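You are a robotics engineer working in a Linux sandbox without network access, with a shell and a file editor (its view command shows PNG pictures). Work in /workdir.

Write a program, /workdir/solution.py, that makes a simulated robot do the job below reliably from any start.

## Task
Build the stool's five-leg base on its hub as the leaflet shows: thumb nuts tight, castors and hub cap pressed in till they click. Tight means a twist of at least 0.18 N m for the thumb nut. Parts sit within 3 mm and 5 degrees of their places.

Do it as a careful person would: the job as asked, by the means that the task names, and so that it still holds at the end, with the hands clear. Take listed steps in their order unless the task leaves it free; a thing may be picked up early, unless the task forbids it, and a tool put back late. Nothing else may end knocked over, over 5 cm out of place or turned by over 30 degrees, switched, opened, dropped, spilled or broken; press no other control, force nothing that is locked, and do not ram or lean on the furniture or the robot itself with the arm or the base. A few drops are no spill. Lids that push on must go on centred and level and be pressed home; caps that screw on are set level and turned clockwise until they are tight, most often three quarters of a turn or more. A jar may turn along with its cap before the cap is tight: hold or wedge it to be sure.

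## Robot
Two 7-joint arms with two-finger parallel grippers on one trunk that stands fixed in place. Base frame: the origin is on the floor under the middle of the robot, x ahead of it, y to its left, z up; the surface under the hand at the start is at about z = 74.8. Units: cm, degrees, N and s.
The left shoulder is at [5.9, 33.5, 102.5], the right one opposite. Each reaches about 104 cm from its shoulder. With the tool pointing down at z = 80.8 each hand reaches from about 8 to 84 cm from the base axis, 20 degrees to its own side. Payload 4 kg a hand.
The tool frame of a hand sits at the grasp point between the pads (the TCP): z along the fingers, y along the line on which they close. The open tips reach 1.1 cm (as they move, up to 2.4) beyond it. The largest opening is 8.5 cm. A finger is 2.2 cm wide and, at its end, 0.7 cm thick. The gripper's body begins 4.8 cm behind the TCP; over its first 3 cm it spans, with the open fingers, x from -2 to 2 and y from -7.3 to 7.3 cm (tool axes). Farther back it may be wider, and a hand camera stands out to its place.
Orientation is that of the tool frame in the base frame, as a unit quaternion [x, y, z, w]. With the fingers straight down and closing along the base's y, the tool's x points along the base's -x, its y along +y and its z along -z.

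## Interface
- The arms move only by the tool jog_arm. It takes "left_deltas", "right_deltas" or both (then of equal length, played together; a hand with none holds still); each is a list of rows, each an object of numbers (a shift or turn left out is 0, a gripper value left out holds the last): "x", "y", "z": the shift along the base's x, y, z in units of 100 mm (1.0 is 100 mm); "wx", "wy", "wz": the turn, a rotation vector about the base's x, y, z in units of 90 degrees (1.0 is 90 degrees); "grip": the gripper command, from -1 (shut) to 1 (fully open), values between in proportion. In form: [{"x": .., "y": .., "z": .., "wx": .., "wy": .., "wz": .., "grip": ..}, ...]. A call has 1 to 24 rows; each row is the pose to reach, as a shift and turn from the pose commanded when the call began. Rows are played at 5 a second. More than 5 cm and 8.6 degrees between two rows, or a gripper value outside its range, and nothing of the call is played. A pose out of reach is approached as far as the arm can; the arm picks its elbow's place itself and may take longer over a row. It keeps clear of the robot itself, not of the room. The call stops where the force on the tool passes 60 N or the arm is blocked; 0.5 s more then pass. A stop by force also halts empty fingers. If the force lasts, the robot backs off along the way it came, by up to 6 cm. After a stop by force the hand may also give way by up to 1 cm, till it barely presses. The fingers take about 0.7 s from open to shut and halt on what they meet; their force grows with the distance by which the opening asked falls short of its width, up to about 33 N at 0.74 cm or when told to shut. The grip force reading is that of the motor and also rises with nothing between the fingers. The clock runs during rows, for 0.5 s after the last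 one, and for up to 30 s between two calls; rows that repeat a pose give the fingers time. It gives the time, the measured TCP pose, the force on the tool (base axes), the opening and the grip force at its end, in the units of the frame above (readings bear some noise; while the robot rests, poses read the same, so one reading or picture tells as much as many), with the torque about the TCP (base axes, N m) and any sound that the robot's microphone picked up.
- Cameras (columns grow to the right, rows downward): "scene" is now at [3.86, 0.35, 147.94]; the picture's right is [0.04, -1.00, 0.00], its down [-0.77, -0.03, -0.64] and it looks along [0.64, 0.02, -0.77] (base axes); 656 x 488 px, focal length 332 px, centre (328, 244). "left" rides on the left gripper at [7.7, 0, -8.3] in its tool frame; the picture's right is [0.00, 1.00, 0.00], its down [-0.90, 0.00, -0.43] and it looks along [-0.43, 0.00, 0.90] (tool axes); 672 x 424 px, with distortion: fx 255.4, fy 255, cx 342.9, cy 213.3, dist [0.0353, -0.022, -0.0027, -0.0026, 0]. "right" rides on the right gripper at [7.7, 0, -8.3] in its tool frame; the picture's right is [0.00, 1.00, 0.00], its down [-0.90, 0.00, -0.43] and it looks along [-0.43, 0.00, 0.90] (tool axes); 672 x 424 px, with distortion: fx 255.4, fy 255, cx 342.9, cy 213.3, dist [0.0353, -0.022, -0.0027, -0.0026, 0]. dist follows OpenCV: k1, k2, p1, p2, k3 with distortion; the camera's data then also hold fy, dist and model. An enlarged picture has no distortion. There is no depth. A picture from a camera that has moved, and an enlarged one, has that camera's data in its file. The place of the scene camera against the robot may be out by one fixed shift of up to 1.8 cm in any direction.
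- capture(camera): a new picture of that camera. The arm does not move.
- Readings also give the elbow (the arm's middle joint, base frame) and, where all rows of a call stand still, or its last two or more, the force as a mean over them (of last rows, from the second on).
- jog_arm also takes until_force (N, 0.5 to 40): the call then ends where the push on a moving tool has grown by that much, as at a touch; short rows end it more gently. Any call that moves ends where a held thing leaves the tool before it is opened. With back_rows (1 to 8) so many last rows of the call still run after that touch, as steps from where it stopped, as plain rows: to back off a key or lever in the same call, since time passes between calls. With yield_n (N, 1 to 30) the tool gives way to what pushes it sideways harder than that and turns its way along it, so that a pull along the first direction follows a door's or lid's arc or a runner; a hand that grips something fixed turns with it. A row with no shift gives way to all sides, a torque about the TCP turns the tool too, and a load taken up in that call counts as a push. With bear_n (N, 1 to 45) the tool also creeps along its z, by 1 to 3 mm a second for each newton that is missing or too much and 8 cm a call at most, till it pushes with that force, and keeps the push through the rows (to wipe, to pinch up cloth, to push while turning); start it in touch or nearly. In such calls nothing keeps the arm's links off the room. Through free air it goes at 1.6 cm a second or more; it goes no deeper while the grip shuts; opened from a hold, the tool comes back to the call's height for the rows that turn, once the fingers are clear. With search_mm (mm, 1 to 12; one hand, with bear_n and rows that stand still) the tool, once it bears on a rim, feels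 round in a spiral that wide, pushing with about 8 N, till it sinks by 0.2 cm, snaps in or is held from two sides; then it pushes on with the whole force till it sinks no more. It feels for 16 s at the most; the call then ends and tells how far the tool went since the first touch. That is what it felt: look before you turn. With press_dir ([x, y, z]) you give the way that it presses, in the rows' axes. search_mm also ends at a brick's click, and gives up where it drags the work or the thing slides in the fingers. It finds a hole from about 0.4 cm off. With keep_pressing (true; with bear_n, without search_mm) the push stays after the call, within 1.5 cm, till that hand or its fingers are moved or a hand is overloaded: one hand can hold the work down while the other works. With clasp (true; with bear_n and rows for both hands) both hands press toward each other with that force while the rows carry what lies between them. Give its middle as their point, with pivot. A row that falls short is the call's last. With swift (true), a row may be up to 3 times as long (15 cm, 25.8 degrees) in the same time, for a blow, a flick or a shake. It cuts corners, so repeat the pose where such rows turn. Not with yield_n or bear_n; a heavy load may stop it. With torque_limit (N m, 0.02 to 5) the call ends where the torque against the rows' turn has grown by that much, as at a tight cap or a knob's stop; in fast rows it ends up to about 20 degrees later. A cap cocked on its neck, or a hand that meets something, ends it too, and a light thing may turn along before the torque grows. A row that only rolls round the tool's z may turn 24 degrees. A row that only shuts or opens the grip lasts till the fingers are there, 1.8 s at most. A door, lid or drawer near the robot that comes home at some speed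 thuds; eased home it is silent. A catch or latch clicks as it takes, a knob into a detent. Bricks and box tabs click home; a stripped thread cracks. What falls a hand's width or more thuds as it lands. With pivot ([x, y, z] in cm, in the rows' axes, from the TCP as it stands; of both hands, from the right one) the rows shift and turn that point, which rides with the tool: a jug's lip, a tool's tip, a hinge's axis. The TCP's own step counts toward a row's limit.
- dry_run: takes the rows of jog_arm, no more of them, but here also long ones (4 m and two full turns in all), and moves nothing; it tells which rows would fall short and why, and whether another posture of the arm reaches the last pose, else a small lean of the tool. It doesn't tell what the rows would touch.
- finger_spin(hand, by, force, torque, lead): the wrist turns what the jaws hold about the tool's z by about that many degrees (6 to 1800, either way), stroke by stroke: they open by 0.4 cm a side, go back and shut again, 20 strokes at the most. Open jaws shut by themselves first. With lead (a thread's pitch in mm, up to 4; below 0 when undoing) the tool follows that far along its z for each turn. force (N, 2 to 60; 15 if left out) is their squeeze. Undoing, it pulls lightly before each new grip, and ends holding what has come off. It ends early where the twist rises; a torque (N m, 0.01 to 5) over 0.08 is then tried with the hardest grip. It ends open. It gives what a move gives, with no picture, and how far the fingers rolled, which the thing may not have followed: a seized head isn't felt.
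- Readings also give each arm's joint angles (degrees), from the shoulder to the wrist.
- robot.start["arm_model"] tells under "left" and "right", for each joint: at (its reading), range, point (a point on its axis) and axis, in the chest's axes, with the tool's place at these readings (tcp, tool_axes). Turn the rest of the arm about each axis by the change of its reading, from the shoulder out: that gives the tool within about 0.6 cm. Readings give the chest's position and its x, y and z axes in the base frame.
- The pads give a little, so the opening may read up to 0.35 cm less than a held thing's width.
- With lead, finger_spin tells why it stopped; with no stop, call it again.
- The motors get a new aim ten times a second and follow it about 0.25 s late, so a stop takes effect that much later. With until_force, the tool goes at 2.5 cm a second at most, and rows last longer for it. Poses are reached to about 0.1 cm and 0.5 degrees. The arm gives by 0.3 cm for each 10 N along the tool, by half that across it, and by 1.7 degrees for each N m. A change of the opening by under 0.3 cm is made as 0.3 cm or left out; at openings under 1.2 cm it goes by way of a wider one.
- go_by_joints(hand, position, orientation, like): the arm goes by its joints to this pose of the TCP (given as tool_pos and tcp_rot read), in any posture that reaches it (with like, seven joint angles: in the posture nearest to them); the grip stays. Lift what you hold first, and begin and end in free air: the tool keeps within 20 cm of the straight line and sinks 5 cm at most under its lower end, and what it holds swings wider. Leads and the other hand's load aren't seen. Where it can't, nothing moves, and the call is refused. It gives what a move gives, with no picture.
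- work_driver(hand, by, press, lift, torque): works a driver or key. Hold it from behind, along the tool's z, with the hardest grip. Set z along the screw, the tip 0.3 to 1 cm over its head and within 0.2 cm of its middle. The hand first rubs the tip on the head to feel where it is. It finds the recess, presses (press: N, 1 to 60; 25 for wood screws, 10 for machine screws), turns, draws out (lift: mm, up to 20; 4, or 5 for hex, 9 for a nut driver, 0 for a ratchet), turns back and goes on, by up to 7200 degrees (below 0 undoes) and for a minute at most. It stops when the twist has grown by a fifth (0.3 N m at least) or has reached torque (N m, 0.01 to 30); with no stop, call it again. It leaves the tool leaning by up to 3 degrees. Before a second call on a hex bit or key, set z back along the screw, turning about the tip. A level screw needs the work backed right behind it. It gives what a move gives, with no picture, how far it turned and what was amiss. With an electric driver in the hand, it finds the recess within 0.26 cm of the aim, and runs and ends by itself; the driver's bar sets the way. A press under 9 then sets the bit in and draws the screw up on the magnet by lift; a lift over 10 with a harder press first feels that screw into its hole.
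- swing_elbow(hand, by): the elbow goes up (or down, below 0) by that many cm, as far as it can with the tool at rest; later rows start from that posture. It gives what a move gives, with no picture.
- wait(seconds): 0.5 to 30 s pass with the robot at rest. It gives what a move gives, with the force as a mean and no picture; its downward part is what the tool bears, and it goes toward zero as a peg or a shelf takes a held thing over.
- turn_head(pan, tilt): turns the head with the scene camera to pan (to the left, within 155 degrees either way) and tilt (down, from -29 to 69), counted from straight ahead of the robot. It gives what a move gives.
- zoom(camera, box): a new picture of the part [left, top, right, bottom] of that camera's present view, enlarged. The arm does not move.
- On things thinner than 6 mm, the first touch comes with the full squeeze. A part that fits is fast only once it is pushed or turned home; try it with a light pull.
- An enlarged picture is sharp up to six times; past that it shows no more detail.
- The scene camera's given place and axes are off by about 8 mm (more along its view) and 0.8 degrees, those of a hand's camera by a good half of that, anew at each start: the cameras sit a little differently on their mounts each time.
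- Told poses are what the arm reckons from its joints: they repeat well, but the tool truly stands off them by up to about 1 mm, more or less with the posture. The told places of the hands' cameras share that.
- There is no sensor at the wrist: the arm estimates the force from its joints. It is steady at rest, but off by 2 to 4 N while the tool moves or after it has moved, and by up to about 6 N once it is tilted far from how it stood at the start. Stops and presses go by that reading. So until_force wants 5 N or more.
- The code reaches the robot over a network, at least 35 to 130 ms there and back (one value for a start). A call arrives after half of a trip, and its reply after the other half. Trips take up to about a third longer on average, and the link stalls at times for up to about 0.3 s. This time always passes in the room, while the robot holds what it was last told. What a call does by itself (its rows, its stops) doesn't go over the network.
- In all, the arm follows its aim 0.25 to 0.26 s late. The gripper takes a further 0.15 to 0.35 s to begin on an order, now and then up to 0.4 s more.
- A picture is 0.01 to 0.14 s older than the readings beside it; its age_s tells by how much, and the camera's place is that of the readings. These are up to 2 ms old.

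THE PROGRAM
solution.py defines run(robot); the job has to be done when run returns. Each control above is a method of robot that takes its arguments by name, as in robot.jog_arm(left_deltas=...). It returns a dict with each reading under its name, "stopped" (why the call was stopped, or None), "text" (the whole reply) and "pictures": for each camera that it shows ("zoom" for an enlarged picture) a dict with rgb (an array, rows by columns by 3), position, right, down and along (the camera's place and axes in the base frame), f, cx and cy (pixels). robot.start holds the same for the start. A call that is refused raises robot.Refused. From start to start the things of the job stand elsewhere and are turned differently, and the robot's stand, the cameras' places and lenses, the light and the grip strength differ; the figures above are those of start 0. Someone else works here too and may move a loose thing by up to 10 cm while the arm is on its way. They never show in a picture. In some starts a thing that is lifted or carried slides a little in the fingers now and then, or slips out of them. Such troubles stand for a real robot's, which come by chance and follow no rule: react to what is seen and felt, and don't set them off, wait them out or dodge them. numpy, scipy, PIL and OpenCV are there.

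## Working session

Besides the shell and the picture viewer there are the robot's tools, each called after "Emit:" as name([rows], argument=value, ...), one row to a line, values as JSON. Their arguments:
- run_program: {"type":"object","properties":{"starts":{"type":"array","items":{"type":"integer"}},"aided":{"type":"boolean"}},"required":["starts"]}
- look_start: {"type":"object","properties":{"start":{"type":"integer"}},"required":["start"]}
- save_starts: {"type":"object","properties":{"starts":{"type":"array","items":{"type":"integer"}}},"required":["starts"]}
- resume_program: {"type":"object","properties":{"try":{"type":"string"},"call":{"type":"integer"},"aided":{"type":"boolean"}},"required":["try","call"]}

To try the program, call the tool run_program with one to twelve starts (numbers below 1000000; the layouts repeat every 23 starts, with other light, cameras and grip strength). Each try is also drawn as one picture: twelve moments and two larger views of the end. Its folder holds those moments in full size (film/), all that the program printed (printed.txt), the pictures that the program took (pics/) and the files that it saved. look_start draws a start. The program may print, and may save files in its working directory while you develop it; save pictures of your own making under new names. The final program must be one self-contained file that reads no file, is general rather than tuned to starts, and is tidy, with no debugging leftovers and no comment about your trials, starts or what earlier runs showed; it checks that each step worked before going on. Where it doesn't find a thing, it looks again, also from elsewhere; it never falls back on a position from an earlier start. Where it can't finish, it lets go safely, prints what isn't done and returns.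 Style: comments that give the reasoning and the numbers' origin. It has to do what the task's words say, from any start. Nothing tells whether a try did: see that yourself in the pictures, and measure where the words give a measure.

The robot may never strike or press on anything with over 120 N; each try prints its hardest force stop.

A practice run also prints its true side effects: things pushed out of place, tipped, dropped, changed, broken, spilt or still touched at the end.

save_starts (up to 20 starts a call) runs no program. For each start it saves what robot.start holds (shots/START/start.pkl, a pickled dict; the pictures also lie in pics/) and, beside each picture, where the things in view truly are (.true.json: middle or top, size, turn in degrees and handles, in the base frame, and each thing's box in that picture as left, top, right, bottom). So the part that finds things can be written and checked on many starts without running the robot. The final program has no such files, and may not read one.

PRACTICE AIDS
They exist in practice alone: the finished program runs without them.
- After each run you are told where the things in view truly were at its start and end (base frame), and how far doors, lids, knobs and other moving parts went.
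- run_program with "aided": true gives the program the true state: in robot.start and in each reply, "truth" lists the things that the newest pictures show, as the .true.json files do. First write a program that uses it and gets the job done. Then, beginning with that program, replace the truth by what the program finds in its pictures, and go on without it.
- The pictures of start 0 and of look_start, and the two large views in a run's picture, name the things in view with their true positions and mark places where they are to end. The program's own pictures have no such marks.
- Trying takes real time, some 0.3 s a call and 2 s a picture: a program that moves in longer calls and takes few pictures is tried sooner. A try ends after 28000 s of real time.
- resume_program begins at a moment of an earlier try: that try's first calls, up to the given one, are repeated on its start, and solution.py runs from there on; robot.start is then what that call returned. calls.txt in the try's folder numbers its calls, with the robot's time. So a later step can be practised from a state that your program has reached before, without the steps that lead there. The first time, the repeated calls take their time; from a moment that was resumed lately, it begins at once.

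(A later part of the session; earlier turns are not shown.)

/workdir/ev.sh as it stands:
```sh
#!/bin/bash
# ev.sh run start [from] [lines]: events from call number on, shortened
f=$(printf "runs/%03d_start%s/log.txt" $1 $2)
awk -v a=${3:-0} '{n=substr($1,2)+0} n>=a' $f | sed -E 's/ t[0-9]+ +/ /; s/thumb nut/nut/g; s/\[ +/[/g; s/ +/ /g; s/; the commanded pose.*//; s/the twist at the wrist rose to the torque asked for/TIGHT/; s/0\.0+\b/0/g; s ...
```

Emit:
run_program(starts=[47,48,49,50,51,52,53,54,55,56,57,61], aided=true)

```text
start 47: the program ran to its end; ended at 2197 s after 785 calls; force stops 0; side effects: none; picture: runs/022_start47/film.png
truly, at the start (base frame, cm): stool leg middle [36.2, 25.6, 75.2], turned 51.0 degrees; stool leg middle [39.8, 10.2, 75.2], turned -160.0 degrees; stool leg middle [47.9, 27.2, 75.2], turned -77.0 degrees; stool leg middle [66.0, 8.0, 75.2], turned 106.0 degrees; stool leg middle [63.6, 24.9, 75.2], turned 17.0 degrees; clamp ring middle [44.9, -43.4, 76.2], turned -63.0 degrees; thumb nut middle [68.1, -47.1, 76.0], turned 22.0 degrees; stool castor middle [41.2, -3.2, 77.4], turned -58.0 degrees; thumb nut middle [43.9, -21.3, 75.2], turned 49.0 degrees; stool castor middle [69.7, -7.7, 77.0], turned 138.0 degrees; thumb nut middle [55.3, -59.3, 75.2], turned -46.0 degrees; stool castor middle [46.4, -14.8, 77.4], turned -165.0 degrees; thumb nut middle [58.9, -49.0, 76.0], turned 99.0 degrees; stool castor middle [56.2, 2.5, 77.4], turned -119.0 degrees; thumb nut middle [38.7, -26.9, 76.0], turned -121.0 degrees; stool castor middle [59.6, -8.8, 77.4], turned -153.0 degrees
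truly, at the end (base frame, cm): stool leg middle [40.7, 1.3, 78.8], turned 144.0 degrees; stool leg middle [53.5, -16.4, 78.8], turned -73.0 degrees; stool leg middle [40.7, -12.3, 78.8], turned -144.0 degrees; stool leg middle [53.5, 5.5, 78.8], turned 72.0 degrees; stool leg middle [61.5, -5.5, 78.8], turned 0.0 degrees; clamp ring middle [50.0, -5.5, 80.6], turned -18.0 degrees; thumb nut middle [55.2, -5.5, 81.6], turned 149.0 degrees; stool castor middle [56.0, 13.2, 81.4], turned 72.0 degrees; thumb nut middle [45.8, -8.5, 81.6], turned 90.0 degrees; stool castor middle [69.6, -5.5, 81.4], turned 0.0 degrees; thumb nut middle [51.6, -0.5, 81.6], turned -9.0 degrees; stool castor middle [34.1, 6.1, 81.4], turned 144.0 degrees; thumb nut middle [51.6, -10.4, 81.6], turned 17.0 degrees; stool castor middle [34.2, -17.1, 81.4], turned -144.0 degrees; thumb nut middle [45.8, -2.4, 81.6], turned -109.0 degrees; stool castor middle [56.0, -24.1, 81.4], turned -72.0 degrees
a part slipped out of the fingers
The base is built.

start 48: the program did not end by itself; ended at 1986 s after 674 calls; force stops 0; side effects: sb castor5 is still touched; picture: runs/022_start48/film.png
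truly, at the start (base frame, cm): stool leg middle [31.6, 47.7, 75.2], turned 83.0 degrees; stool leg middle [34.0, 23.8, 75.2], turned -95.0 degrees; stool leg middle [45.4, 33.0, 75.2], turned -89.0 degrees; stool leg middle [51.7, 26.9, 75.2], turned -86.0 degrees; stool leg middle [68.1, 30.0, 75.2], turned 67.0 degrees; clamp ring middle [36.2, -38.0, 76.2], turned -70.0 degrees; thumb nut middle [34.8, -14.8, 75.2], turned 36.0 degrees; stool castor middle [41.0, -10.8, 77.4], turned -96.0 degrees; thumb nut middle [38.1, -19.8, 75.2], turned 109.0 degrees; stool castor middle [48.4, -12.1, 77.4], turned 79.0 degrees; thumb nut middle [58.4, -30.1, 76.0], turned 93.0 degrees; stool castor middle [63.8, -14.8, 76.2], turned 23.0 degrees; thumb nut middle [79.6, -39.9, 75.2], turned -77.0 degrees; stool castor middle [55.0, -20.8, 76.8], turned -122.0 degrees; thumb nut middle [73.2, -29.7, 75.2], turned 78.0 degrees; stool castor middle [55.9, -1.1, 77.4], turned -55.0 degrees
truly, at the end (base frame, cm): stool leg middle [48.6, -11.4, 78.8], turned -72.0 degrees; stool leg middle [35.7, 6.2, 78.8], turned 144.0 degrees; stool leg middle [35.7, -7.3, 78.8], turned -144.0 degrees; stool leg middle [48.5, 10.3, 78.8], turned 72.0 degrees; stool leg middle [56.5, -0.5, 78.8], turned 0.0 degrees; clamp ring middle [44.9, -0.5, 80.6], turned -18.0 degrees; thumb nut middle [46.6, 4.4, 81.6], turned 89.0 degrees; stool castor middle [33.0, -25.8, 78.6], turned -29.0 degrees; thumb nut middle [40.8, -3.6, 81.6], turned 68.0 degrees; stool castor middle [51.1, -19.1, 81.4], turned -73.0 degrees; thumb nut middle [46.6, -5.4, 81.6], turned 29.0 degrees; stool castor middle [63.8, -14.8, 76.2], turned 23.0 degrees; thumb nut middle [40.8, 2.6, 81.6], turned -82.0 degrees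; stool castor middle [59.9, -24.5, 78.6], turned 165.0 degrees; thumb nut middle [50.2, -0.5, 81.6], turned 154.0 degrees; stool castor middle [29.2, -12.2, 84.5], turned -143.0 degrees
a part slipped out of the fingers
a part slipped out of the fingers

start 49: the program ran to its end; ended at 2433 s after 896 calls; force stops 0; side effects: none; picture: runs/022_start49/film.png
truly, at the start (base frame, cm): stool leg middle [37.3, 27.7, 75.2], turned 92.0 degrees; stool leg middle [43.5, 33.4, 75.2], turned -86.0 degrees; stool leg middle [64.9, 46.6, 75.2], turned 104.0 degrees; stool leg middle [56.6, 28.9, 75.2], turned -35.0 degrees; stool leg middle [73.5, 34.0, 75.2], turned -90.0 degrees; clamp ring middle [42.2, -34.1, 76.2], turned -70.0 degrees; thumb nut middle [69.2, -30.2, 76.0], turned -108.0 degrees; stool castor middle [34.8, -15.6, 76.8], turned -127.0 degrees; thumb nut middle [68.4, -39.5, 76.0], turned 102.0 degrees; stool castor middle [41.5, 1.4, 77.4], turned -42.0 degrees; thumb nut middle [72.2, 3.5, 75.2], turned 101.0 degrees; stool castor middle [43.6, 10.8, 77.4], turned -78.0 degrees; thumb nut middle [81.1, -21.3, 75.2], turned -130.0 degrees; stool castor middle [65.1, -11.0, 76.2], turned -20.0 degrees; thumb nut middle [72.6, -16.4, 75.2], turned 81.0 degrees; stool castor middle [47.6, -9.9, 77.4], turned -124.0 degrees
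truly, at the end (base frame, cm): stool leg middle [40.7, 11.2, 78.8], turned 144.0 degrees; stool leg middle [61.5, 4.5, 78.8], turned 0.0 degrees; stool leg middle [53.5, -6.4, 78.8], turned -72.0 degrees; stool leg middle [53.5, 15.4, 78.8], turned 72.0 degrees; stool leg middle [40.8, -2.3, 78.8], turned -144.0 degrees; clamp ring middle [50.1, 4.5, 80.6], turned -18.0 degrees; thumb nut middle [55.2, 4.5, 81.6], turned -39.0 degrees; stool castor middle [56.0, -14.1, 81.4], turned -72.0 degrees; thumb nut middle [45.8, 1.4, 81.6], turned -163.0 degrees; stool castor middle [34.2, 16.0, 81.4], turned 144.0 degrees; thumb nut middle [51.6, -0.4, 81.6], turned 169.0 degrees; stool castor middle [34.2, -7.0, 81.4], turned -144.0 degrees; thumb nut middle [45.8, 7.6, 81.6], turned -58.0 degrees; stool castor middle [56.1, 23.1, 81.4], turned 72.0 degrees; thumb nut middle [51.6, 9.4, 81.6], turned 88.0 degrees; stool castor middle [69.6, 4.5, 81.4], turned 0.0 degrees
The base is built.

start 50: the program ran to its end; ended at 2740 s after 1073 calls; force stops 0; side effects: none; picture: runs/022_start50/film.png
truly, at the start (base frame, cm): stool leg middle [40.5, 51.0, 75.2], turned 75.0 degrees; stool leg middle [45.3, 32.9, 75.2], turned -92.0 degrees; stool leg middle [56.0, 40.3, 75.2], turned 73.0 degrees; stool leg middle [67.1, 32.5, 75.2], turned -56.0 degrees; stool leg middle [76.5, 52.1, 75.2], turned -56.0 degrees; clamp ring middle [47.0, -25.3, 76.2], turned -93.0 degrees; thumb nut middle [87.5, -17.6, 75.2], turned 1.0 degrees; stool castor middle [72.7, -7.2, 76.2], turned 24.0 degrees; thumb nut middle [70.6, -30.5, 76.0], turned 173.0 degrees; stool castor middle [57.4, -0.8, 77.4], turned -112.0 degrees; thumb nut middle [53.4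, -9.9, 75.3], turned -32.0 degrees; stool castor middle [62.7, -24.3, 77.0], turned -60.0 degrees; thumb nut middle [68.9, -39.2, 75.2], turned 152.0 degrees; stool castor middle [44.5, -7.1, 76.2], turned -160.0 degrees; thumb nut middle [65.0, -30.3, 76.0], turned 177.0 degrees; stool castor middle [72.6, 18.4, 76.2], turned 39.0 degrees
truly, at the end (base frame, cm): stool leg middle [58.6, -1.4, 78.8], turned -72.0 degrees; stool leg middle [45.7, 16.2, 78.8], turned 144.0 degrees; stool leg middle [66.4, 9.5, 78.8], turned 0.0 degrees; stool leg middle [58.6, 20.3, 78.8], turned 72.0 degrees; stool leg middle [45.7, 2.7, 78.8], turned -144.0 degrees; clamp ring middle [55.0, 9.5, 80.6], turned -18.0 degrees; thumb nut middle [60.2, 9.5, 81.6], turned 130.0 degrees; stool castor middle [39.2, 21.0, 81.4], turned 145.0 degrees; thumb nut middle [50.8, 6.4, 81.6], turned 166.0 degrees; stool castor middle [61.0, -9.1, 81.4], turned -73.0 degrees; thumb nut middle [56.6, 14.4, 81.6], turned 53.0 degrees; stool castor middle [39.2, -2.0, 81.4], turned -144.0 degrees; thumb nut middle [50.8, 12.6, 81.6], turned -134.0 degrees; stool castor middle [61.1, 28.0, 81.4], turned 72.0 degrees; thumb nut middle [56.6, 4.6, 81.6], turned -161.0 degrees; stool castor middle [74.5, 9.5, 81.4], turned 0.0 degrees
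the left arm fell short of a pose; it goes back to be taken anew
the left arm fell short of a pose
The base is built.

start 51: the program ran to its end; ended at 2326 s after 818 calls; force stops 0; side effects: none; picture: runs/022_start51/film.png
truly, at the start (base frame, cm): stool leg middle [46.9, 26.8, 75.2], turned -100.0 degrees; stool leg middle [53.5, 32.3, 75.2], turned -88.0 degrees; stool leg middle [61.6, 31.4, 75.2], turned -94.0 degrees; stool leg middle [67.6, 27.4, 75.2], turned -93.0 degrees; stool leg middle [87.5, 25.6, 75.2], turned -7.0 degrees; clamp ring middle [52.1, -39.1, 76.2], turned -69.0 degrees; thumb nut middle [67.0, -35.4, 76.0], turned 28.0 degrees; stool castor middle [44.8, -15.3, 76.5], turned 104.0 degrees; thumb nut middle [48.7, -22.0, 76.0], turned -167.0 degrees; stool castor middle [46.6, -3.5, 77.4], turned -180.0 degrees; thumb nut middle [66.2, -30.0, 76.0], turned 57.0 degrees; stool castor middle [58.9, -20.1, 76.2], turned -150.0 degrees; thumb nut middle [76.6, -16.5, 75.2], turned 117.0 degrees; stool castor middle [62.1, -8.8, 77.4], turned 68.0 degrees; thumb nut middle [68.4, -49.2, 75.2], turned -84.0 degrees; stool castor middle [82.1, -23.9, 76.2], turned 117.0 degrees
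truly, at the end (base frame, cm): stool leg middle [50.8, -7.2, 78.8], turned -144.0 degrees; stool leg middle [71.5, -0.5, 78.8], turned 0.0 degrees; stool leg middle [63.5, 10.5, 78.8], turned 72.0 degrees; stool leg middle [50.7, 6.2, 78.8], turned 144.0 degrees; stool leg middle [63.6, -11.4, 78.8], turned -72.0 degrees; clamp ring middle [60.0, -0.4, 80.6], turned -90.0 degrees; thumb nut middle [61.6, -5.4, 81.6], turned -157.0 degrees; stool castor middle [66.0, -19.2, 81.4], turned -72.0 degrees; thumb nut middle [55.8, -3.5, 81.6], turned 125.0 degrees; stool castor middle [66.0, 18.2, 81.4], turned 72.0 degrees; thumb nut middle [61.6, 4.5, 81.6], turned 150.0 degrees; stool castor middle [44.2, -12.0, 81.4], turned -144.0 degrees; thumb nut middle [65.2, -0.5, 81.6], turned 142.0 degrees; stool castor middle [44.2, 10.9, 81.4], turned 144.0 degrees; thumb nut middle [55.8, 2.6, 81.6], turned -18.0 degrees; stool castor middle [79.6, -0.5, 81.4], turned 1.0 degrees
The base is built.

start 52: the program ran to its end; ended at 2272 s after 765 calls; force stops 0; side effects: none; picture: runs/022_start52/film.png
truly, at the start (base frame, cm): stool leg middle [31.3, 25.7, 75.2], turned -91.0 degrees; stool leg middle [38.3, 31.8, 75.2], turned -77.0 degrees; stool leg middle [45.2, 34.6, 75.2], turned -93.0 degrees; stool leg middle [59.1, 32.3, 75.2], turned 102.0 degrees; stool leg middle [61.9, 13.6, 75.2], turned -105.0 degrees; clamp ring middle [36.9, -38.6, 76.2], turned -69.0 degrees; thumb nut middle [61.0, -18.1, 75.2], turned 68.0 degrees; stool castor middle [54.6, -11.5, 77.4], turned 76.0 degrees; thumb nut middle [67.4, -23.0, 75.2], turned -162.0 degrees; stool castor middle [29.1, -16.4, 76.2], turned -45.0 degrees; thumb nut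 middle [64.9, -9.4, 75.2], turned -79.0 degrees; stool castor middle [51.9, -49.7, 76.2], turned 155.0 degrees; thumb nut middle [80.1, -24.5, 75.2], turned 16.0 degrees; stool castor middle [43.4, -12.3, 77.4], turned 111.0 degrees; thumb nut middle [79.6, -31.4, 75.2], turned -123.0 degrees; stool castor middle [42.2, -20.2, 76.2], turned -134.0 degrees
truly, at the end (base frame, cm): stool leg middle [48.6, -11.4, 78.8], turned -72.0 degrees; stool leg middle [35.7, -7.3, 78.8], turned -144.0 degrees; stool leg middle [48.5, 10.4, 78.8], turned 72.0 degrees; stool leg middle [56.4, -0.4, 78.8], turned 0.0 degrees; stool leg middle [35.7, 6.3, 78.8], turned 144.0 degrees; clamp ring middle [45.0, -0.5, 80.6], turned -18.0 degrees; thumb nut middle [46.6, -5.4, 81.6], turned 58.0 degrees; stool castor middle [64.5, -0.4, 81.4], turned 0.0 degrees; thumb nut middle [40.8, -3.5, 81.6], turned 110.0 degrees; stool castor middle [29.1, -12.0, 81.4], turned -144.0 degrees; thumb nut middle [50.2, -0.5, 81.6], turned -163.0 degrees; stool castor middle [51.0, 18.1, 81.4], turned 72.0 degrees; thumb nut middle [40.8, 2.6, 81.6], turned 17.0 degrees; stool castor middle [29.1, 11.0, 81.4], turned 145.0 degrees; thumb nut middle [46.6, 4.5, 81.6], turned 180.0 degrees; stool castor middle [51.1, -19.1, 81.4], turned -71.0 degrees
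The base is built.

start 53: the program ran to its end; ended at 2351 s after 858 calls; force stops 0; side effects: none; picture: runs/022_start53/film.png
truly, at the start (base frame, cm): stool leg middle [44.6, 33.7, 75.2], turned 76.0 degrees; stool leg middle [51.7, 51.0, 75.2], turned -89.0 degrees; stool leg middle [57.0, 47.9, 75.2], turned -91.0 degrees; stool leg middle [65.7, 52.3, 75.2], turned -114.0 degrees; stool leg middle [78.4, 54.6, 75.2], turned -128.0 degrees; clamp ring middle [51.9, -21.2, 76.2], turned -72.0 degrees; thumb nut middle [66.7, -33.4, 75.2], turned 166.0 degrees; stool castor middle [69.8, 9.3, 77.4], turned -30.0 degrees; thumb nut middle [73.7, -36.3, 75.2], turned -157.0 degrees; stool castor middle [43.5, 14.2, 77.3], turned -136.0 degrees; thumb nut middle [45.0, -1.0, 75.2], turned -75.0 degrees; stool castor middle [75.5, -15.2, 77.0], turned 124.0 degrees; thumb nut middle [63.9, -27.2, 76.0], turned 123.0 degrees; stool castor middle [68.6, 23.9, 77.4], turned 167.0 degrees; thumb nut middle [71.6, -0.5, 75.2], turned -118.0 degrees; stool castor middle [79.4, -4.0, 76.4], turned 21.0 degrees
truly, at the end (base frame, cm): stool leg middle [50.8, 21.2, 78.8], turned 144.0 degrees; stool leg middle [63.6, 3.7, 78.8], turned -72.0 degrees; stool leg middle [50.7, 7.7, 78.8], turned -144.0 degrees; stool leg middle [63.6, 25.4, 78.8], turned 72.0 degrees; stool leg middle [71.4, 14.6, 78.8], turned 0.0 degrees; clamp ring middle [60.0, 14.5, 80.6], turned -18.0 degrees; thumb nut middle [55.8, 17.6, 81.6], turned 80.0 degrees; stool castor middle [44.2, 26.0, 81.4], turned 144.0 degrees; thumb nut middle [61.6, 19.5, 81.6], turned -150.0 degrees; stool castor middle [66.1, -4.0, 81.4], turned -71.0 degrees; thumb nut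 middle [55.8, 11.5, 81.6], turned 123.0 degrees; stool castor middle [44.2, 2.9, 81.4], turned -143.0 degrees; thumb nut middle [61.6, 9.6, 81.6], turned -106.0 degrees; stool castor middle [66.1, 33.1, 81.4], turned 71.0 degrees; thumb nut middle [65.2, 14.5, 81.6], turned -22.0 degrees; stool castor middle [79.5, 14.6, 81.4], turned 0.0 degrees
the right arm fell short of a pose
The base is built.

start 54: the program ran to its end; ended at 2345 s after 834 calls; force stops 0; side effects: none; picture: runs/022_start54/film.png
truly, at the start (base frame, cm): stool leg middle [37.2, 29.9, 75.2], turned -85.0 degrees; stool leg middle [44.2, 35.9, 75.2], turned -93.0 degrees; stool leg middle [55.0, 37.2, 75.2], turned -86.0 degrees; stool leg middle [62.7, 37.2, 75.2], turned -87.0 degrees; stool leg middle [64.4, 21.1, 75.2], turned 23.0 degrees; clamp ring middle [41.3, -35.2, 76.2], turned -65.0 degrees; thumb nut middle [43.5, -53.4, 75.2], turned -93.0 degrees; stool castor middle [49.2, -14.1, 77.4], turned -59.0 degrees; thumb nut middle [37.6, -16.7, 75.2], turned 84.0 degrees; stool castor middle [66.8, -12.4, 76.8], turned 57.0 degrees; thumb nut middle [62.8, -31.4, 76.0], turned -127.0 degrees; stool castor middle [41.2, -4.2, 77.4], turned 14.0 degrees; thumb nut middle [54.4, -50.0, 75.2], turned 100.0 degrees; stool castor middle [55.9, -30.7, 77.0], turned -176.0 degrees; thumb nut middle [73.0, -0.8, 75.2], turned 115.0 degrees; stool castor middle [61.6, 0.2, 77.4], turned -73.0 degrees
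truly, at the end (base frame, cm): stool leg middle [53.6, -11.5, 78.8], turned -72.0 degrees; stool leg middle [40.8, 6.2, 78.8], turned 144.0 degrees; stool leg middle [61.5, -0.5, 78.8], turned 0.0 degrees; stool leg middle [40.8, -7.3, 78.8], turned -144.0 degrees; stool leg middle [53.5, 10.4, 78.8], turned 72.0 degrees; clamp ring middle [50.0, -0.4, 80.6], turned -18.0 degrees; thumb nut middle [45.8, -3.6, 81.6], turned -112.0 degrees; stool castor middle [34.2, 11.0, 81.4], turned 143.0 degrees; thumb nut middle [45.8, 2.6, 81.6], turned -162.0 degrees; stool castor middle [69.6, -0.5, 81.4], turned 1.0 degrees; thumb nut middle [51.6, -5.4, 81.6], turned -83.0 degrees; stool castor middle [34.2, -12.1, 81.4], turned -143.0 degrees; thumb nut middle [51.6, 4.4, 81.6], turned 116.0 degrees; stool castor middle [56.0, 18.1, 81.4], turned 72.0 degrees; thumb nut middle [55.2, -0.5, 81.6], turned 137.0 degrees; stool castor middle [56.1, -19.2, 81.4], turned -72.0 degrees
The base is built.

start 55: the program ran to its end; ended at 2389 s after 859 calls; force stops 0; side effects: none; picture: runs/022_start55/film.png
truly, at the start (base frame, cm): stool leg middle [38.9, 22.8, 75.2], turned -84.0 degrees; stool leg middle [45.2, 28.7, 75.2], turned 89.0 degrees; stool leg middle [53.2, 30.6, 75.2], turned -96.0 degrees; stool leg middle [64.8, 37.0, 75.2], turned -62.0 degrees; stool leg middle [74.4, 29.2, 75.2], turned 84.0 degrees; clamp ring middle [46.2, -38.0, 76.2], turned -70.0 degrees; thumb nut middle [84.2, -32.7, 75.2], turned -9.0 degrees; stool castor middle [44.4, -23.7, 78.1], turned -41.0 degrees; thumb nut middle [75.6, -18.0, 75.2], turned -25.0 degrees; stool castor middle [64.7, -10.6, 77.4], turned 87.0 degrees; thumb nut middle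 [67.3, -18.0, 75.2], turned 111.0 degrees; stool castor middle [79.5, -46.4, 76.2], turned 38.0 degrees; thumb nut middle [60.6, -28.3, 76.0], turned -98.0 degrees; stool castor middle [54.6, -9.1, 77.4], turned 52.0 degrees; thumb nut middle [68.7, -39.3, 76.0], turned 141.0 degrees; stool castor middle [66.3, -1.2, 77.4], turned 51.0 degrees
truly, at the end (base frame, cm): stool leg middle [45.7, 6.3, 78.8], turned 144.0 degrees; stool leg middle [58.6, 10.4, 78.8], turned 72.0 degrees; stool leg middle [45.8, -7.2, 78.8], turned -144.0 degrees; stool leg middle [58.6, -11.4, 78.8], turned -72.0 degrees; stool leg middle [66.4, -0.6, 78.8], turned 0.0 degrees; clamp ring middle [55.1, -0.5, 80.6], turned -18.0 degrees; thumb nut middle [50.8, 2.6, 81.6], turned -167.0 degrees; stool castor middle [39.2, -12.0, 81.4], turned -144.0 degrees; thumb nut middle [56.6, 4.4, 81.6], turned 143.0 degrees; stool castor middle [61.1, 18.1, 81.4], turned 71.0 degrees; thumb nut middle [56.6, -5.4, 81.6], turned 47.0 degrees; stool castor middle [74.5, -0.6, 81.4], turned 0.0 degrees; thumb nut middle [50.8, -3.6, 81.6], turned 113.0 degrees; stool castor middle [61.1, -19.1, 81.4], turned -71.0 degrees; thumb nut middle [60.2, -0.5, 81.6], turned 75.0 degrees; stool castor middle [39.2, 11.1, 81.4], turned 144.0 degrees
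The base is built.

start 56: the program ran to its end; ended at 2576 s after 1121 calls; force stops 0; side effects: none; picture: runs/022_start56/film.png
truly, at the start (base frame, cm): stool leg middle [43.3, 27.9, 75.2], turned -90.0 degrees; stool leg middle [50.2, 33.9, 75.2], turned -102.0 degrees; stool leg middle [54.6, 19.3, 75.2], turned -3.0 degrees; stool leg middle [62.6, 32.2, 75.2], turned 73.0 degrees; stool leg middle [82.7, 39.7, 75.2], turned 8.0 degrees; clamp ring middle [51.6, -35.9, 76.2], turned -64.0 degrees; thumb nut middle [47.7, -15.7, 75.2], turned 152.0 degrees; stool castor middle [49.7, 7.5, 77.4], turned 104.0 degrees; thumb nut middle [70.5, -14.1, 75.2], turned 107.0 degrees; stool castor middle [67.2, -37.4, 77.0], turned 34.0 degrees; thumb nut middle [81.4, -22.3, 75.2], turned -88.0 degrees; stool castor middle [58.5, -9.2, 77.4], turned 53.0 degrees; thumb nut middle [86.2, -35.5, 75.2], turned 37.0 degrees; stool castor middle [48.9, -1.9, 77.4], turned -152.0 degrees; thumb nut middle [67.3, -28.9, 76.0], turned 160.0 degrees; stool castor middle [67.6, -20.9, 76.9], turned -116.0 degrees
truly, at the end (base frame, cm): stool leg middle [50.7, -7.2, 78.8], turned -144.0 degrees; stool leg middle [71.5, -0.5, 78.8], turned 0.0 degrees; stool leg middle [63.5, 10.4, 78.8], turned 72.0 degrees; stool leg middle [50.8, 6.2, 78.8], turned 144.0 degrees; stool leg middle [63.6, -11.4, 78.8], turned -72.0 degrees; clamp ring middle [60.0, -0.4, 80.6], turned -18.0 degrees; thumb nut middle [65.2, -0.5, 81.6], turned 57.0 degrees; stool castor middle [72.9, -13.8, 76.8], turned -87.0 degrees; thumb nut middle [55.8, -3.5, 81.6], turned -146.0 degrees; stool castor middle [44.2, 11.0, 81.4], turned 144.0 degrees; thumb nut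 middle [55.8, 2.6, 81.6], turned 15.0 degrees; stool castor middle [44.2, -12.0, 81.4], turned -144.0 degrees; thumb nut middle [61.6, 4.5, 81.6], turned -173.0 degrees; stool castor middle [66.4, -19.1, 81.6], turned -61.0 degrees; thumb nut middle [61.6, -5.4, 81.6], turned 57.0 degrees; stool castor middle [66.1, 18.1, 81.4], turned 71.0 degrees
the castor doesn't go in
a part slipped out of the fingers
there is no way to go on with the castor
there is no way to go on with the castor
there is no way to go on with the castor
there is no way to go on with the castor
there is no way to go on with the castor
there is no way to go on with the castor
there is no way to go on with the castor
there is no way to go on with the castor
there is no way to go on with the castor
there is no way to go on with the castor
there is no way to go on with the castor
there is no way to go on with the castor
there is no way to go on with the castor
there is no way to go on with the castor
there is no way to go on with the castor
there is no way to go on with the castor
there is no way to go on with the castor
there is no way to go on with the castor
there is no way to go on with the castor
Not done: castor, 1 of 5 not in place
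Not done: hub cap, 1 of 1 not in place

start 57: the program ran to its end; ended at 2365 s after 845 calls; force stops 0; side effects: none; picture: runs/022_start57/film.png
truly, at the start (base frame, cm): stool leg middle [45.0, 24.3, 75.2], turned -100.0 degrees; stool leg middle [53.2, 40.6, 75.2], turned -104.0 degrees; stool leg middle [60.3, 30.3, 75.2], turned -92.0 degrees; stool leg middle [78.6, 19.7, 75.2], turned -79.0 degrees; stool leg middle [67.7, 28.7, 75.2], turned -98.0 degrees; clamp ring middle [51.6, -37.1, 76.2], turned -71.0 degrees; thumb nut middle [76.3, -30.4, 76.0], turned -41.0 degrees; stool castor middle [63.7, -11.1, 77.4], turned -153.0 degrees; thumb nut middle [82.0, -49.5, 75.2], turned 54.0 degrees; stool castor middle [44.3, -6.7, 77.4], turned 122.0 degrees; thumb nut middle [47.5, -18.8, 75.2], turned -80.0 degrees; stool castor middle [77.3, -5.4, 76.2], turned 84.0 degrees; thumb nut middle [70.4, -33.8, 76.0], turned -139.0 degrees; stool castor middle [66.4, -20.9, 76.9], turned -128.0 degrees; thumb nut middle [68.0, -40.4, 76.0], turned 123.0 degrees; stool castor middle [69.3, 2.7, 77.4], turned -19.0 degrees
truly, at the end (base frame, cm): stool leg middle [50.7, 6.3, 78.8], turned 144.0 degrees; stool leg middle [71.5, -0.5, 78.8], turned 0.0 degrees; stool leg middle [50.7, -7.2, 78.8], turned -145.0 degrees; stool leg middle [63.6, -11.4, 78.8], turned -72.0 degrees; stool leg middle [63.6, 10.4, 78.8], turned 72.0 degrees; clamp ring middle [60.0, -0.4, 80.6], turned -89.0 degrees; thumb nut middle [61.6, 4.5, 81.6], turned -47.0 degrees; stool castor middle [79.6, -0.6, 81.4], turned -1.0 degrees; thumb nut middle [65.2, -0.5, 81.6], turned -114.0 degrees; stool castor middle [44.1, -11.9, 81.4], turned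 -144.0 degrees; thumb nut middle [55.8, -3.5, 81.6], turned -152.0 degrees; stool castor middle [66.1, 18.1, 81.4], turned 72.0 degrees; thumb nut middle [61.6, -5.4, 81.6], turned -164.0 degrees; stool castor middle [66.1, -19.2, 81.4], turned -72.0 degrees; thumb nut middle [55.8, 2.6, 81.6], turned 152.0 degrees; stool castor middle [44.1, 11.0, 81.4], turned 144.0 degrees
The base is built.

start 61: the program ran to its end; ended at 2364 s after 856 calls; force stops 0; side effects: none; picture: runs/022_start61/film.png
truly, at the start (base frame, cm): stool leg middle [73.9, 48.4, 75.2], turned -58.0 degrees; stool leg middle [42.4, 42.7, 75.2], turned 30.0 degrees; stool leg middle [47.9, 31.0, 75.2], turned 8.0 degrees; stool leg middle [61.3, 50.4, 75.2], turned -95.0 degrees; stool leg middle [70.3, 30.3, 75.2], turned -28.0 degrees; clamp ring middle [46.6, -27.4, 76.2], turned -77.0 degrees; thumb nut middle [58.0, -26.4, 76.0], turned -15.0 degrees; stool castor middle [72.2, -3.0, 76.2], turned 18.0 degrees; thumb nut middle [68.6, -25.6, 76.0], turned 76.0 degrees; stool castor middle [53.7, -4.9, 77.4], turned 22.0 degrees; thumb nut middle [55.6, -39.4, 75.2], turned -122.0 degrees; stool castor middle [37.2, -11.7, 76.2], turned -94.0 degrees; thumb nut middle [79.8, -24.4, 75.2], turned 153.0 degrees; stool castor middle [62.1, 17.0, 77.4], turned 157.0 degrees; thumb nut middle [45.7, -8.1, 75.2], turned 137.0 degrees; stool castor middle [77.3, -16.4, 76.2], turned -23.0 degrees
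truly, at the end (base frame, cm): stool leg middle [58.6, -1.4, 78.8], turned -72.0 degrees; stool leg middle [45.7, 2.7, 78.8], turned -144.0 degrees; stool leg middle [58.6, 20.4, 78.8], turned 72.0 degrees; stool leg middle [45.7, 16.2, 78.8], turned 144.0 degrees; stool leg middle [66.5, 9.5, 78.8], turned 0.0 degrees; clamp ring middle [55.0, 9.5, 80.6], turned -17.0 degrees; thumb nut middle [56.6, 4.6, 81.6], turned -41.0 degrees; stool castor middle [61.1, 28.1, 81.4], turned 71.0 degrees; thumb nut middle [50.8, 12.6, 81.6], turned -64.0 degrees; stool castor middle [39.2, 20.9, 81.4], turned 144.0 degrees; thumb nut middle [60.2, 9.5, 81.6], turned 103.0 degrees; stool castor middle [61.1, -9.1, 81.4], turned -72.0 degrees; thumb nut middle [56.6, 14.4, 81.6], turned -55.0 degrees; stool castor middle [39.1, -2.0, 81.4], turned -143.0 degrees; thumb nut middle [50.8, 6.4, 81.6], turned 62.0 degrees; stool castor middle [74.6, 9.4, 81.4], turned 0.0 degrees
the castor doesn't sit in the fingers as it should; it goes back to be taken anew
the castor doesn't go in; it goes back to be taken anew
The base is built.
```

```bash
cd /workdir; ls runs/022_start48 | grep -v look; tail -5 runs/022_start48/printed.txt; tail -12 runs/022_start48/log.txt | cut -c1-220; tail -6 runs/022_start48/calls.log | cut -c1-300; tail -4 runs/022_start48/calls.txt | cut -c1-300; for s in 47 48 49 50 51 52 53 54 55 56 57 61; do tail -1 runs/022_start$s/log.txt | cut -c1-60; done
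```

```text
calls.log
calls.txt
film
film.png
log.txt
pics
printed.txt
solution.py
a part slipped out of the fingers
a part slipped out of the fingers
#630 t1875    sits True e0.88 [-0.    0.05 -0.1 ] 0.1 true[0.07 0.03 0.02]/0
#630 t1875    sits True e0.85 [-0.08  0.03 -0.1 ] 1.2 true[0.08 0.15 0.02]/0
#630 t1875 inspect right castor[ 52.2 -25.1  78.7]/3 e0.86 -> leg[ 51. -19.  83.] c0.1 w4.4+2.0 lean 3/0
#636 t1884 TRANSFER right castor[ 52.3 -25.   78.7]/3 e0.75 -> leg[ 51. -19.  83.] c-1.4 w4.4+2.0 lean 3/0
#642 t1892    between True e0.78 [ 0.03  0.03 -0.01] 0.3 true[ 0.15  0.03 -0.04]/3
#647 t1900    in hand [ 0.03 -0.04  0.07  0.57 -0.62 -1.22] goal [-0.05  0.04  0.  ] true[-0.01  0.16 -0.02]/1
#650 t1906    lower True [-0.   -0.    0.2  -0.05  0.03 -0.29] F [1.3, 0.5, 1.3]
#653 t1910    heard snap
#658 t1916    sits True e0.88 [-0.01 -0.01 -0.02] 0.6 true[ 0.02  0.14 -0.03]/0
#658 t1916 inspect right castor[ 44.8 -25.1  78.7]/3 e0.87 -> leg[ 29. -12.  83.] c0.3 w4.4+2.0 lean 3/0
#663 t1921 TRANSFER right castor[ 44.7 -25.   78.7]/3 e0.78 -> leg[ 29. -12.  83.] c-1.2 w4.4+2.0 lean 3/0
#669 t1929    between True e0.78 [ 0.05  0.02 -0.01] 1.1 true[ 0.17  0.03 -0.04]/3
669 t1929 zoom   {'camera': 'right'}  {'2.39 times; it has an f, cx and cy of its own': ''}
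670 t1933 jog_arm right 1  grip 0.0 p[44.85, -25.02, 81.08] F[1.7, 0.9, 0.3] T[-0.06, 0.38, 0.04] w4.44 q[12, 31, 0, 117, 1, 29, -12]  
671 t1942 jog_arm right 6 {'until_force': 11} p[44.81, -25.04, 82.54] F[0.5, 2.5, -0.9] T[-0.31, 0.08, -0.22] w4.44 q[12, 29, 0, 116, 1, 32, -12]  
672 t1974 jog_arm right 12  p[29.3, -12.13, 86.94] F[2.3, 2.2, -0.4] T[-0.27, 0.27, 0.0] w4.4 q[32, 18, -13, 125, 6, 38, -12]  
673 t1974 capture   {'camera': 'right'}  {'taken': ''}
674 t1974 zoom   {'camera': 'right'}  {'1.94 times; it has an f, cx and cy of its own': ''}
671 1941.8 s jog_arm
672 1974.5 s jog_arm
673 1978.1 s capture
674 1986.0 s zoom
#785 t2197 end real 3078 s
#669 t1929    between True e0.78 [ 0.05  0.02 -0.01] 1.1 tru
#896 t2433 end real 3230 s
#1073 t2740 end real 3471 s
#818 t2326 end real 3122 s
#765 t2272 end real 3069 s
#858 t2351 end real 3188 s
#834 t2345 end real 3172 s
#859 t2389 end real 3308 s
#1121 t2573 end real 3472 s
#845 t2365 end real 3280 s
#856 t2364 end real 3204 s
```

```bash
cd /workdir; grep -n "PRINT" runs/022_start56/log.txt | head -5; n=$(grep "PRINT" runs/022_start56/log.txt | head -1 | sed 's/^#//; s/ .*//'); ./ev.sh 22 56 $((n-50)) 70 230
```

```text
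60:#300 t569 PRINT the castor doesn't go in
85:#389 t704 PRINT a part slipped out of the fingers
260:#967 t2502 PRINT there is no way to go on with the castor
263:#978 t2516 PRINT there is no way to go on with the castor
266:#985 t2516 PRINT there is no way to go on with the castor
#250 short row 11, 12 (row 11: joint 7 at its end (1 is at the shoulder); short by 0.1 cm and 27.0 degrees; another posture of the arm reaches the last pose)
#251 inspect right castor[67.6 -20.8 76.7]/97 e0.78 -> kit[53. -24. 80.] c7.1 w4.3+2.0 lean 45/64
#258 inspect left castor[49.9 7.4 77.3]/90 e0.68 -> kit[71. -25. 80.] c10.2 w4.4+2.0 lean 30/61
#268 TRANSFER left castor[49.6 7.5 77.3]/90 e0.65 -> kit[71. -25. 80.] c9.1 w4.4+2.0 lean 30/61
#274 between True e0.61 [0.18 0.07 0.14] 0.7 true[0.16 -0.07 0.1 ]/90
#280 in hand [0.13 0.01 -0.14 -0.05 -0.33 -0.08] goal [-0.2 -0.02 0 ] true[-0.13 -0.02 -0.03]/1
#284 stopped stopped in row 1 (left hand): it sank and bears again, or is held from two sides
#285 lower False [-0.06 0.28 1.08 -0.61 0.27 -0.72] F [-2.0, -2.6, 0.4]
#288 in hand [-0.8 -0.05 -0.08 -0.64 21.96 4. ] goal [-0.19 0 0 ] true[-0.15 -0.07 -0.03]/25
#291 stopped stopped in row 1 (left hand): it sank and bears again, or is held from two sides
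#292 lower False [0.37 1.21 0.89 -0.03 -5.03 -0.91] F [-0.5, -4.6, 3.9]
#295 in hand [-0.36 0.08 0.05 0.53 2.99 0.86] goal [-0.21 0.02 0 ] true[-0.21 -0.19 -0.33]/15
#298 stopped stopped in row 1 (left hand): it sank and bears again, or is held from two sides
#299 lower False [0.24 1.86 1.06 -11.4 -8.75 1.07] F [-0.9, -1.5, 0.1]
#300 PRINT the castor doesn't go in
#301 look everywhere; missing []
#311 refresh 2s new castor[72.8 -13.9 76.7]/128 e0.40; gone castor[70.5 -23.4 81.9]
#311 table 20 ['hub[61.5 -0.5 77.7]/0 e0.33', 'kit[61.7 -33.4 75.6]/0 e0.41', 'leaflet[86.9 9.1 87.2]/0 e0.47']
#311 inspect right castor[67.5 -20.9 76.7]/97 e0.83 -> kit[70 -24. 80.] c12.0 w4.4+0.6 lean 37/61
#318 refresh 1s new castor[66.8 -20 76.4]/88 e0.83; gone castor[67.5 -20.9 76.7]
#318 inspect right castor[66.8 -20 76.4]/88 e0.83 -> kit[69. -23. 80.] c7.3 w4.3+0.8 lean 24/64
#323 TRANSFER right castor[66.8 -20.1 76.4]/88 e0.82 -> kit[69. -23. 80.] c5.8 w4.3+0.8 lean 24/64
#329 between True e0.83 [-0.04 0.07 0.25] 0.6 true[0.04 0.21 0.14]/89
#336 in hand [0.16 0.03 -0.19 0.51 -0.37 0.64] goal [-0.12 0.04 -0.05] true[-0.01 -0.08 0.02]/1
#339 lower True [0.02 -0.1 0.02 -0.36 -0.09 -0.08] F [3.2, 1.0, 1.3]
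#343 inspect right leg[54.6 19.3 75.2]/0 e0.48 -> hub[62. 4. 78.] c1.0 w3.0+2.0 lean 15/15
#344 short row 6, 7, 8, 9 (row 6: joint 7 at its end (1 is at the shoulder); short by 1.6 cm and 63.0 degrees; another posture of the arm reaches the last pose)
#345 short row 6 (row 6: joint 7 at its end (1 is at the shoulder); short by 1.6 cm and 63.0 degrees; another posture of the arm reaches the last pose)
#345 inspect left leg[54.6 19.3 75.2]/0 e0.48 -> hub[62. 4. 78.] c1.0 w3.0+2.0 lean 0/0
#355 TRANSFER left leg[54.6 19.4 75.2]/0 e0.79 -> hub[62. 4. 78.] c-1.3 w3.0+2.0 lean 0/0
#361 between True e0.87 [0.03 -0.02 0.07] 0.5 true[0.07 -0.06 0.05]/0
#366 in hand [-0.02 0.03 -0.02 0.1 0.28 -0.11] goal [-0.03 0.05 0 ] true[0.05 0.01 0.01]/0
#370 lower True [-0.02 0.03 0.02 0.01 -0.22 -0.1 ] F [-1.7, -1.6, 3.5]
#374 sits True e0.84 [0.01 -0.03 0.07] 0.4 true[-0.04 -0.04 0.06]/0
#374 inspect left leg[43.4 28. 75.2]/0 e0.48 -> hub[56. 3. 78.] c0.3 w3.0+2.0 lean 0/0
#380 TRANSFER left leg[43.3 27.9 75.2]/0 e0.89 -> hub[56. 3. 78.] c-1.2 w3.0+2.0 lean 0/0
#386 between True e0.87 [0.03 0.02 0.02] 0.2 true[-0.01 -0.02 0.05]/0
#389 heard thud
#389 stopped stopped in row 5 (left hand): the held thing left the tool
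#389 PRINT a part slipped out of the fingers
#390 look everywhere; missing []
#399 table 20 ['hub[61.5 -0.5 77.7]/0 e0.33', 'kit[61.7 -33.4 75.6]/0 e0.41', 'leaflet[86.9 9.1 87.2]/0 e0.47']
#399 inspect left leg[62.7 32.2 75.2]/0 e0.49 -> hub[56. 3. 78.] c1.1 w3.0+2.0 lean 0/0
#404 TRANSFER left leg[62.6 32.3 75.2]/0 e0.90 -> hub[56. 3. 78.] c-1.2 w3.0+2.0 lean 0/0
#410 between True e0.91 [0.02 0.01 0.03] 0.4 true[0 -0.04 0.05]/0
#415 in hand [0 -0.02 0.02 -0.03 -0.01 -0.22] goal [-0.02 0.01 0 ] true[0.03 -0.06 0.04]/0
#419 lower True [-0.03 0.02 0 -0.07 0.32 -0.03] F [0.3, -1.6, 6.3]
#423 sits True e0.81 [0.02 -0.06 0.03] 0.4 true[0.06 -0.09 0.06]/0
#423 inspect left leg[43.3 28.3 75.2]/0 e0.48 -> hub[56. -4. 78.] c0.3 w3.0+2.0 lean 0/0
#428 TRANSFER left leg[43.2 28.3 75.2]/0 e0.91 -> hub[56. -4. 78.] c-1.2 w3.0+2.0 lean 0/0
#434 between True e0.93 [-0.01 -0.02 0.05] 0.6 true[-0.02 -0.12 0.05]/0
#439 in hand [-0.03 0.02 -0.02 0.11 0.17 -0.06] goal [0.03 0.04 0 ] true[-0.05 -0.11 -0.07]/0
#443 lower True [0.02 -0.02 0.04 0.11 -0.17 0.01] F [-0.8, -0.5, 2.4]
#447 sits True e0.90 [0 0.03 0.07] 0.7 true[-0.03 -0.06 0.06]/0
#447 inspect left leg[50.2 34. 75.2]/0 e0.92 -> hub[65. -1. 78.] c1.2 w3.0+2.0 lean 15/15
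#452 TRANSFER left leg[50.1 33.9 75.2]/0 e0.92 -> hub[65. -1. 78.] c-0.3 w3.0+2.0 lean 15/15
#458 between True e0.90 [0.06 0.04 0.05] 0.4 true[0.08 -0.06 0.05]/0
#463 in hand [0.08 0 -0.06 -0.05 0.37 -0.21] goal [0.02 0.06 0 ] true[0.06 0.02 0.04]/1
#467 lower True [0.03 0.02 0.03 -0.13 -0.31 -0.31] F [-1.0, -3.2, 1.8]
#471 sits True e0.86 [0.02 -0.02 0.04] 0.5 true[0.04 -0.03 0.05]/0
#471 inspect left leg[82.9 39.6 75.2]/0 e0.47 -> hub[62. -5. 78.] c1.3 w3.0+2.0 lean 15/15
#476 TRANSFER left leg[82.8 39.7 75.2]/0 e0.91 -> hub[62. -5. 78.] c-0.2 w3.0+2.0 lean 15/15
#482 between True e0.89 [-0.04 -0.01 0.02] 0.4 true[-0.03 0.01 0.05]/0
#488 in hand [-0.14 -0.03 0 -0.11 0.53 0.11] goal [0.03 0.06 0 ] true[0.01 -0.04 -0.02]/1
#492 lower True [0.05 0.01 0.03 -0.16 -0.33 0.33] F [-1.6, -0.8, 2.1]
#496 sits True e0.87 [0.06 -0.06 0.06] 0.4 true[0.08 -0.07 0.06]/0
#496 review
#503 sits True e0.91 [0.08 0.01 0.11] 0.2 true[-0.07 0.01 0.06]/0
#503 sits True e0.78 [0.08 0 0.03] 0.7 true[0.05 -0.07 0.06]/0
#503 sits True e0.92 [0.1 -0.03 0.09] 1.8 true[0.06 0.03 0.06]/0
```

```bash
free -m; nproc; cat /sys/fs/cgroup/memory.max /sys/fs/cgroup/memory.peak /sys/fs/cgroup/memory.events 2>/dev/null; dmesg 2>/dev/null | grep -i -E "oom|killed" | tail; df -h /workdir /tmp | cat; ps aux --sort=-rss | head -5 | cut -c1-200; cd /workdir; du -sh runs; awk '{print $1,$2}' runs/022_start48/calls.txt | awk 'NR>1{d=$2-p; if(d>12) print $1,$2,d} {p=$2}' | tail -12; ls -la --time-style=full-iso runs/022_start48/look06[3-9]* | cut -c25-; ls -la --time-style=full-iso runs/022_start47/look06[3-9]* | cut -c25-
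```

```text
               total        used        free      shared  buff/cache   available
Mem:            3984         401        2754          13        1095        3583
Swap:              0           0           0
2
Filesystem      Size  Used Avail Use% Mounted on
/dev/vda        252G   18G   64G  22% /
/dev/vda        252G   18G   64G  22% /
USER       PID %CPU %MEM    VSZ   RSS TTY      STAT START   TIME COMMAND
root         1  1.0  0.3  66100 14176 ?        S<Ll Dec27   6:02 /process_api --firecracker-init --addr 0.0.0.0:2024 --max-ws-buffer-size 32768 --block-local-connections --log-vsock-port 5002 --contro
agent     9789  0.0  0.1   7112  4236 ?        R    02:51   0:00 ps aux --sort=-rss
agent      446  0.0  0.0   6004  3480 ?        Ss   Dec27   0:00 bash /dev/fd/3
16G	runs
518 1122.9 59.6
519 1184.9 62
542 1277.6 62.6
543 1350.7 73.1
544 1401.2 50.5
567 1493.2 64.7
568 1553.5 60.3
569 1608.1 54.6
621 1738.3 62
622 1798.4 60.1
623 1864.5 66.1
672 1974.5 32.7
 930049 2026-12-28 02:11:05.736945863 +0000 runs/022_start48/look0630.pkl
 833831 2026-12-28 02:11:17.215408948 +0000 runs/022_start48/look0636.pkl
 825518 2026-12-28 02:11:21.873957561 +0000 runs/022_start48/look0642.pkl
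 876192 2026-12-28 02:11:27.317143367 +0000 runs/022_start48/look0647.pkl
 879181 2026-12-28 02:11:44.137608074 +0000 runs/022_start48/look0658.pkl
 831709 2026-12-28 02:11:47.903302230 +0000 runs/022_start48/look0663.pkl
 823419 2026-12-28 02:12:15.115411064 +0000 runs/022_start48/look0669.pkl
 839142 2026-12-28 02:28:27.451446602 +0000 runs/022_start48/look0674.pkl
 749795 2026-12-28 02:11:25.235235941 +0000 runs/022_start47/look0632.pkl
 679005 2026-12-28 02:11:28.717144183 +0000 runs/022_start47/look0637.pkl
 665116 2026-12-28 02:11:32.620372121 +0000 runs/022_start47/look0643.pkl
 684803 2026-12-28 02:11:39.689468449 +0000 runs/022_start47/look0649.pkl
 700691 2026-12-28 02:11:55.783410357 +0000 runs/022_start47/look0658.pkl
 720443 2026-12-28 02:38:11.947467965 +0000 runs/022_start47/look0670.pkl
 710788 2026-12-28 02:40:29.313089126 +0000 runs/022_start47/look0676.pkl
 716392 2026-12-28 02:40:39.257404043 +0000 runs/022_start47/look0682.pkl
 723014 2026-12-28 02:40:53.703473877 +0000 runs/022_start47/look0691.pkl
```

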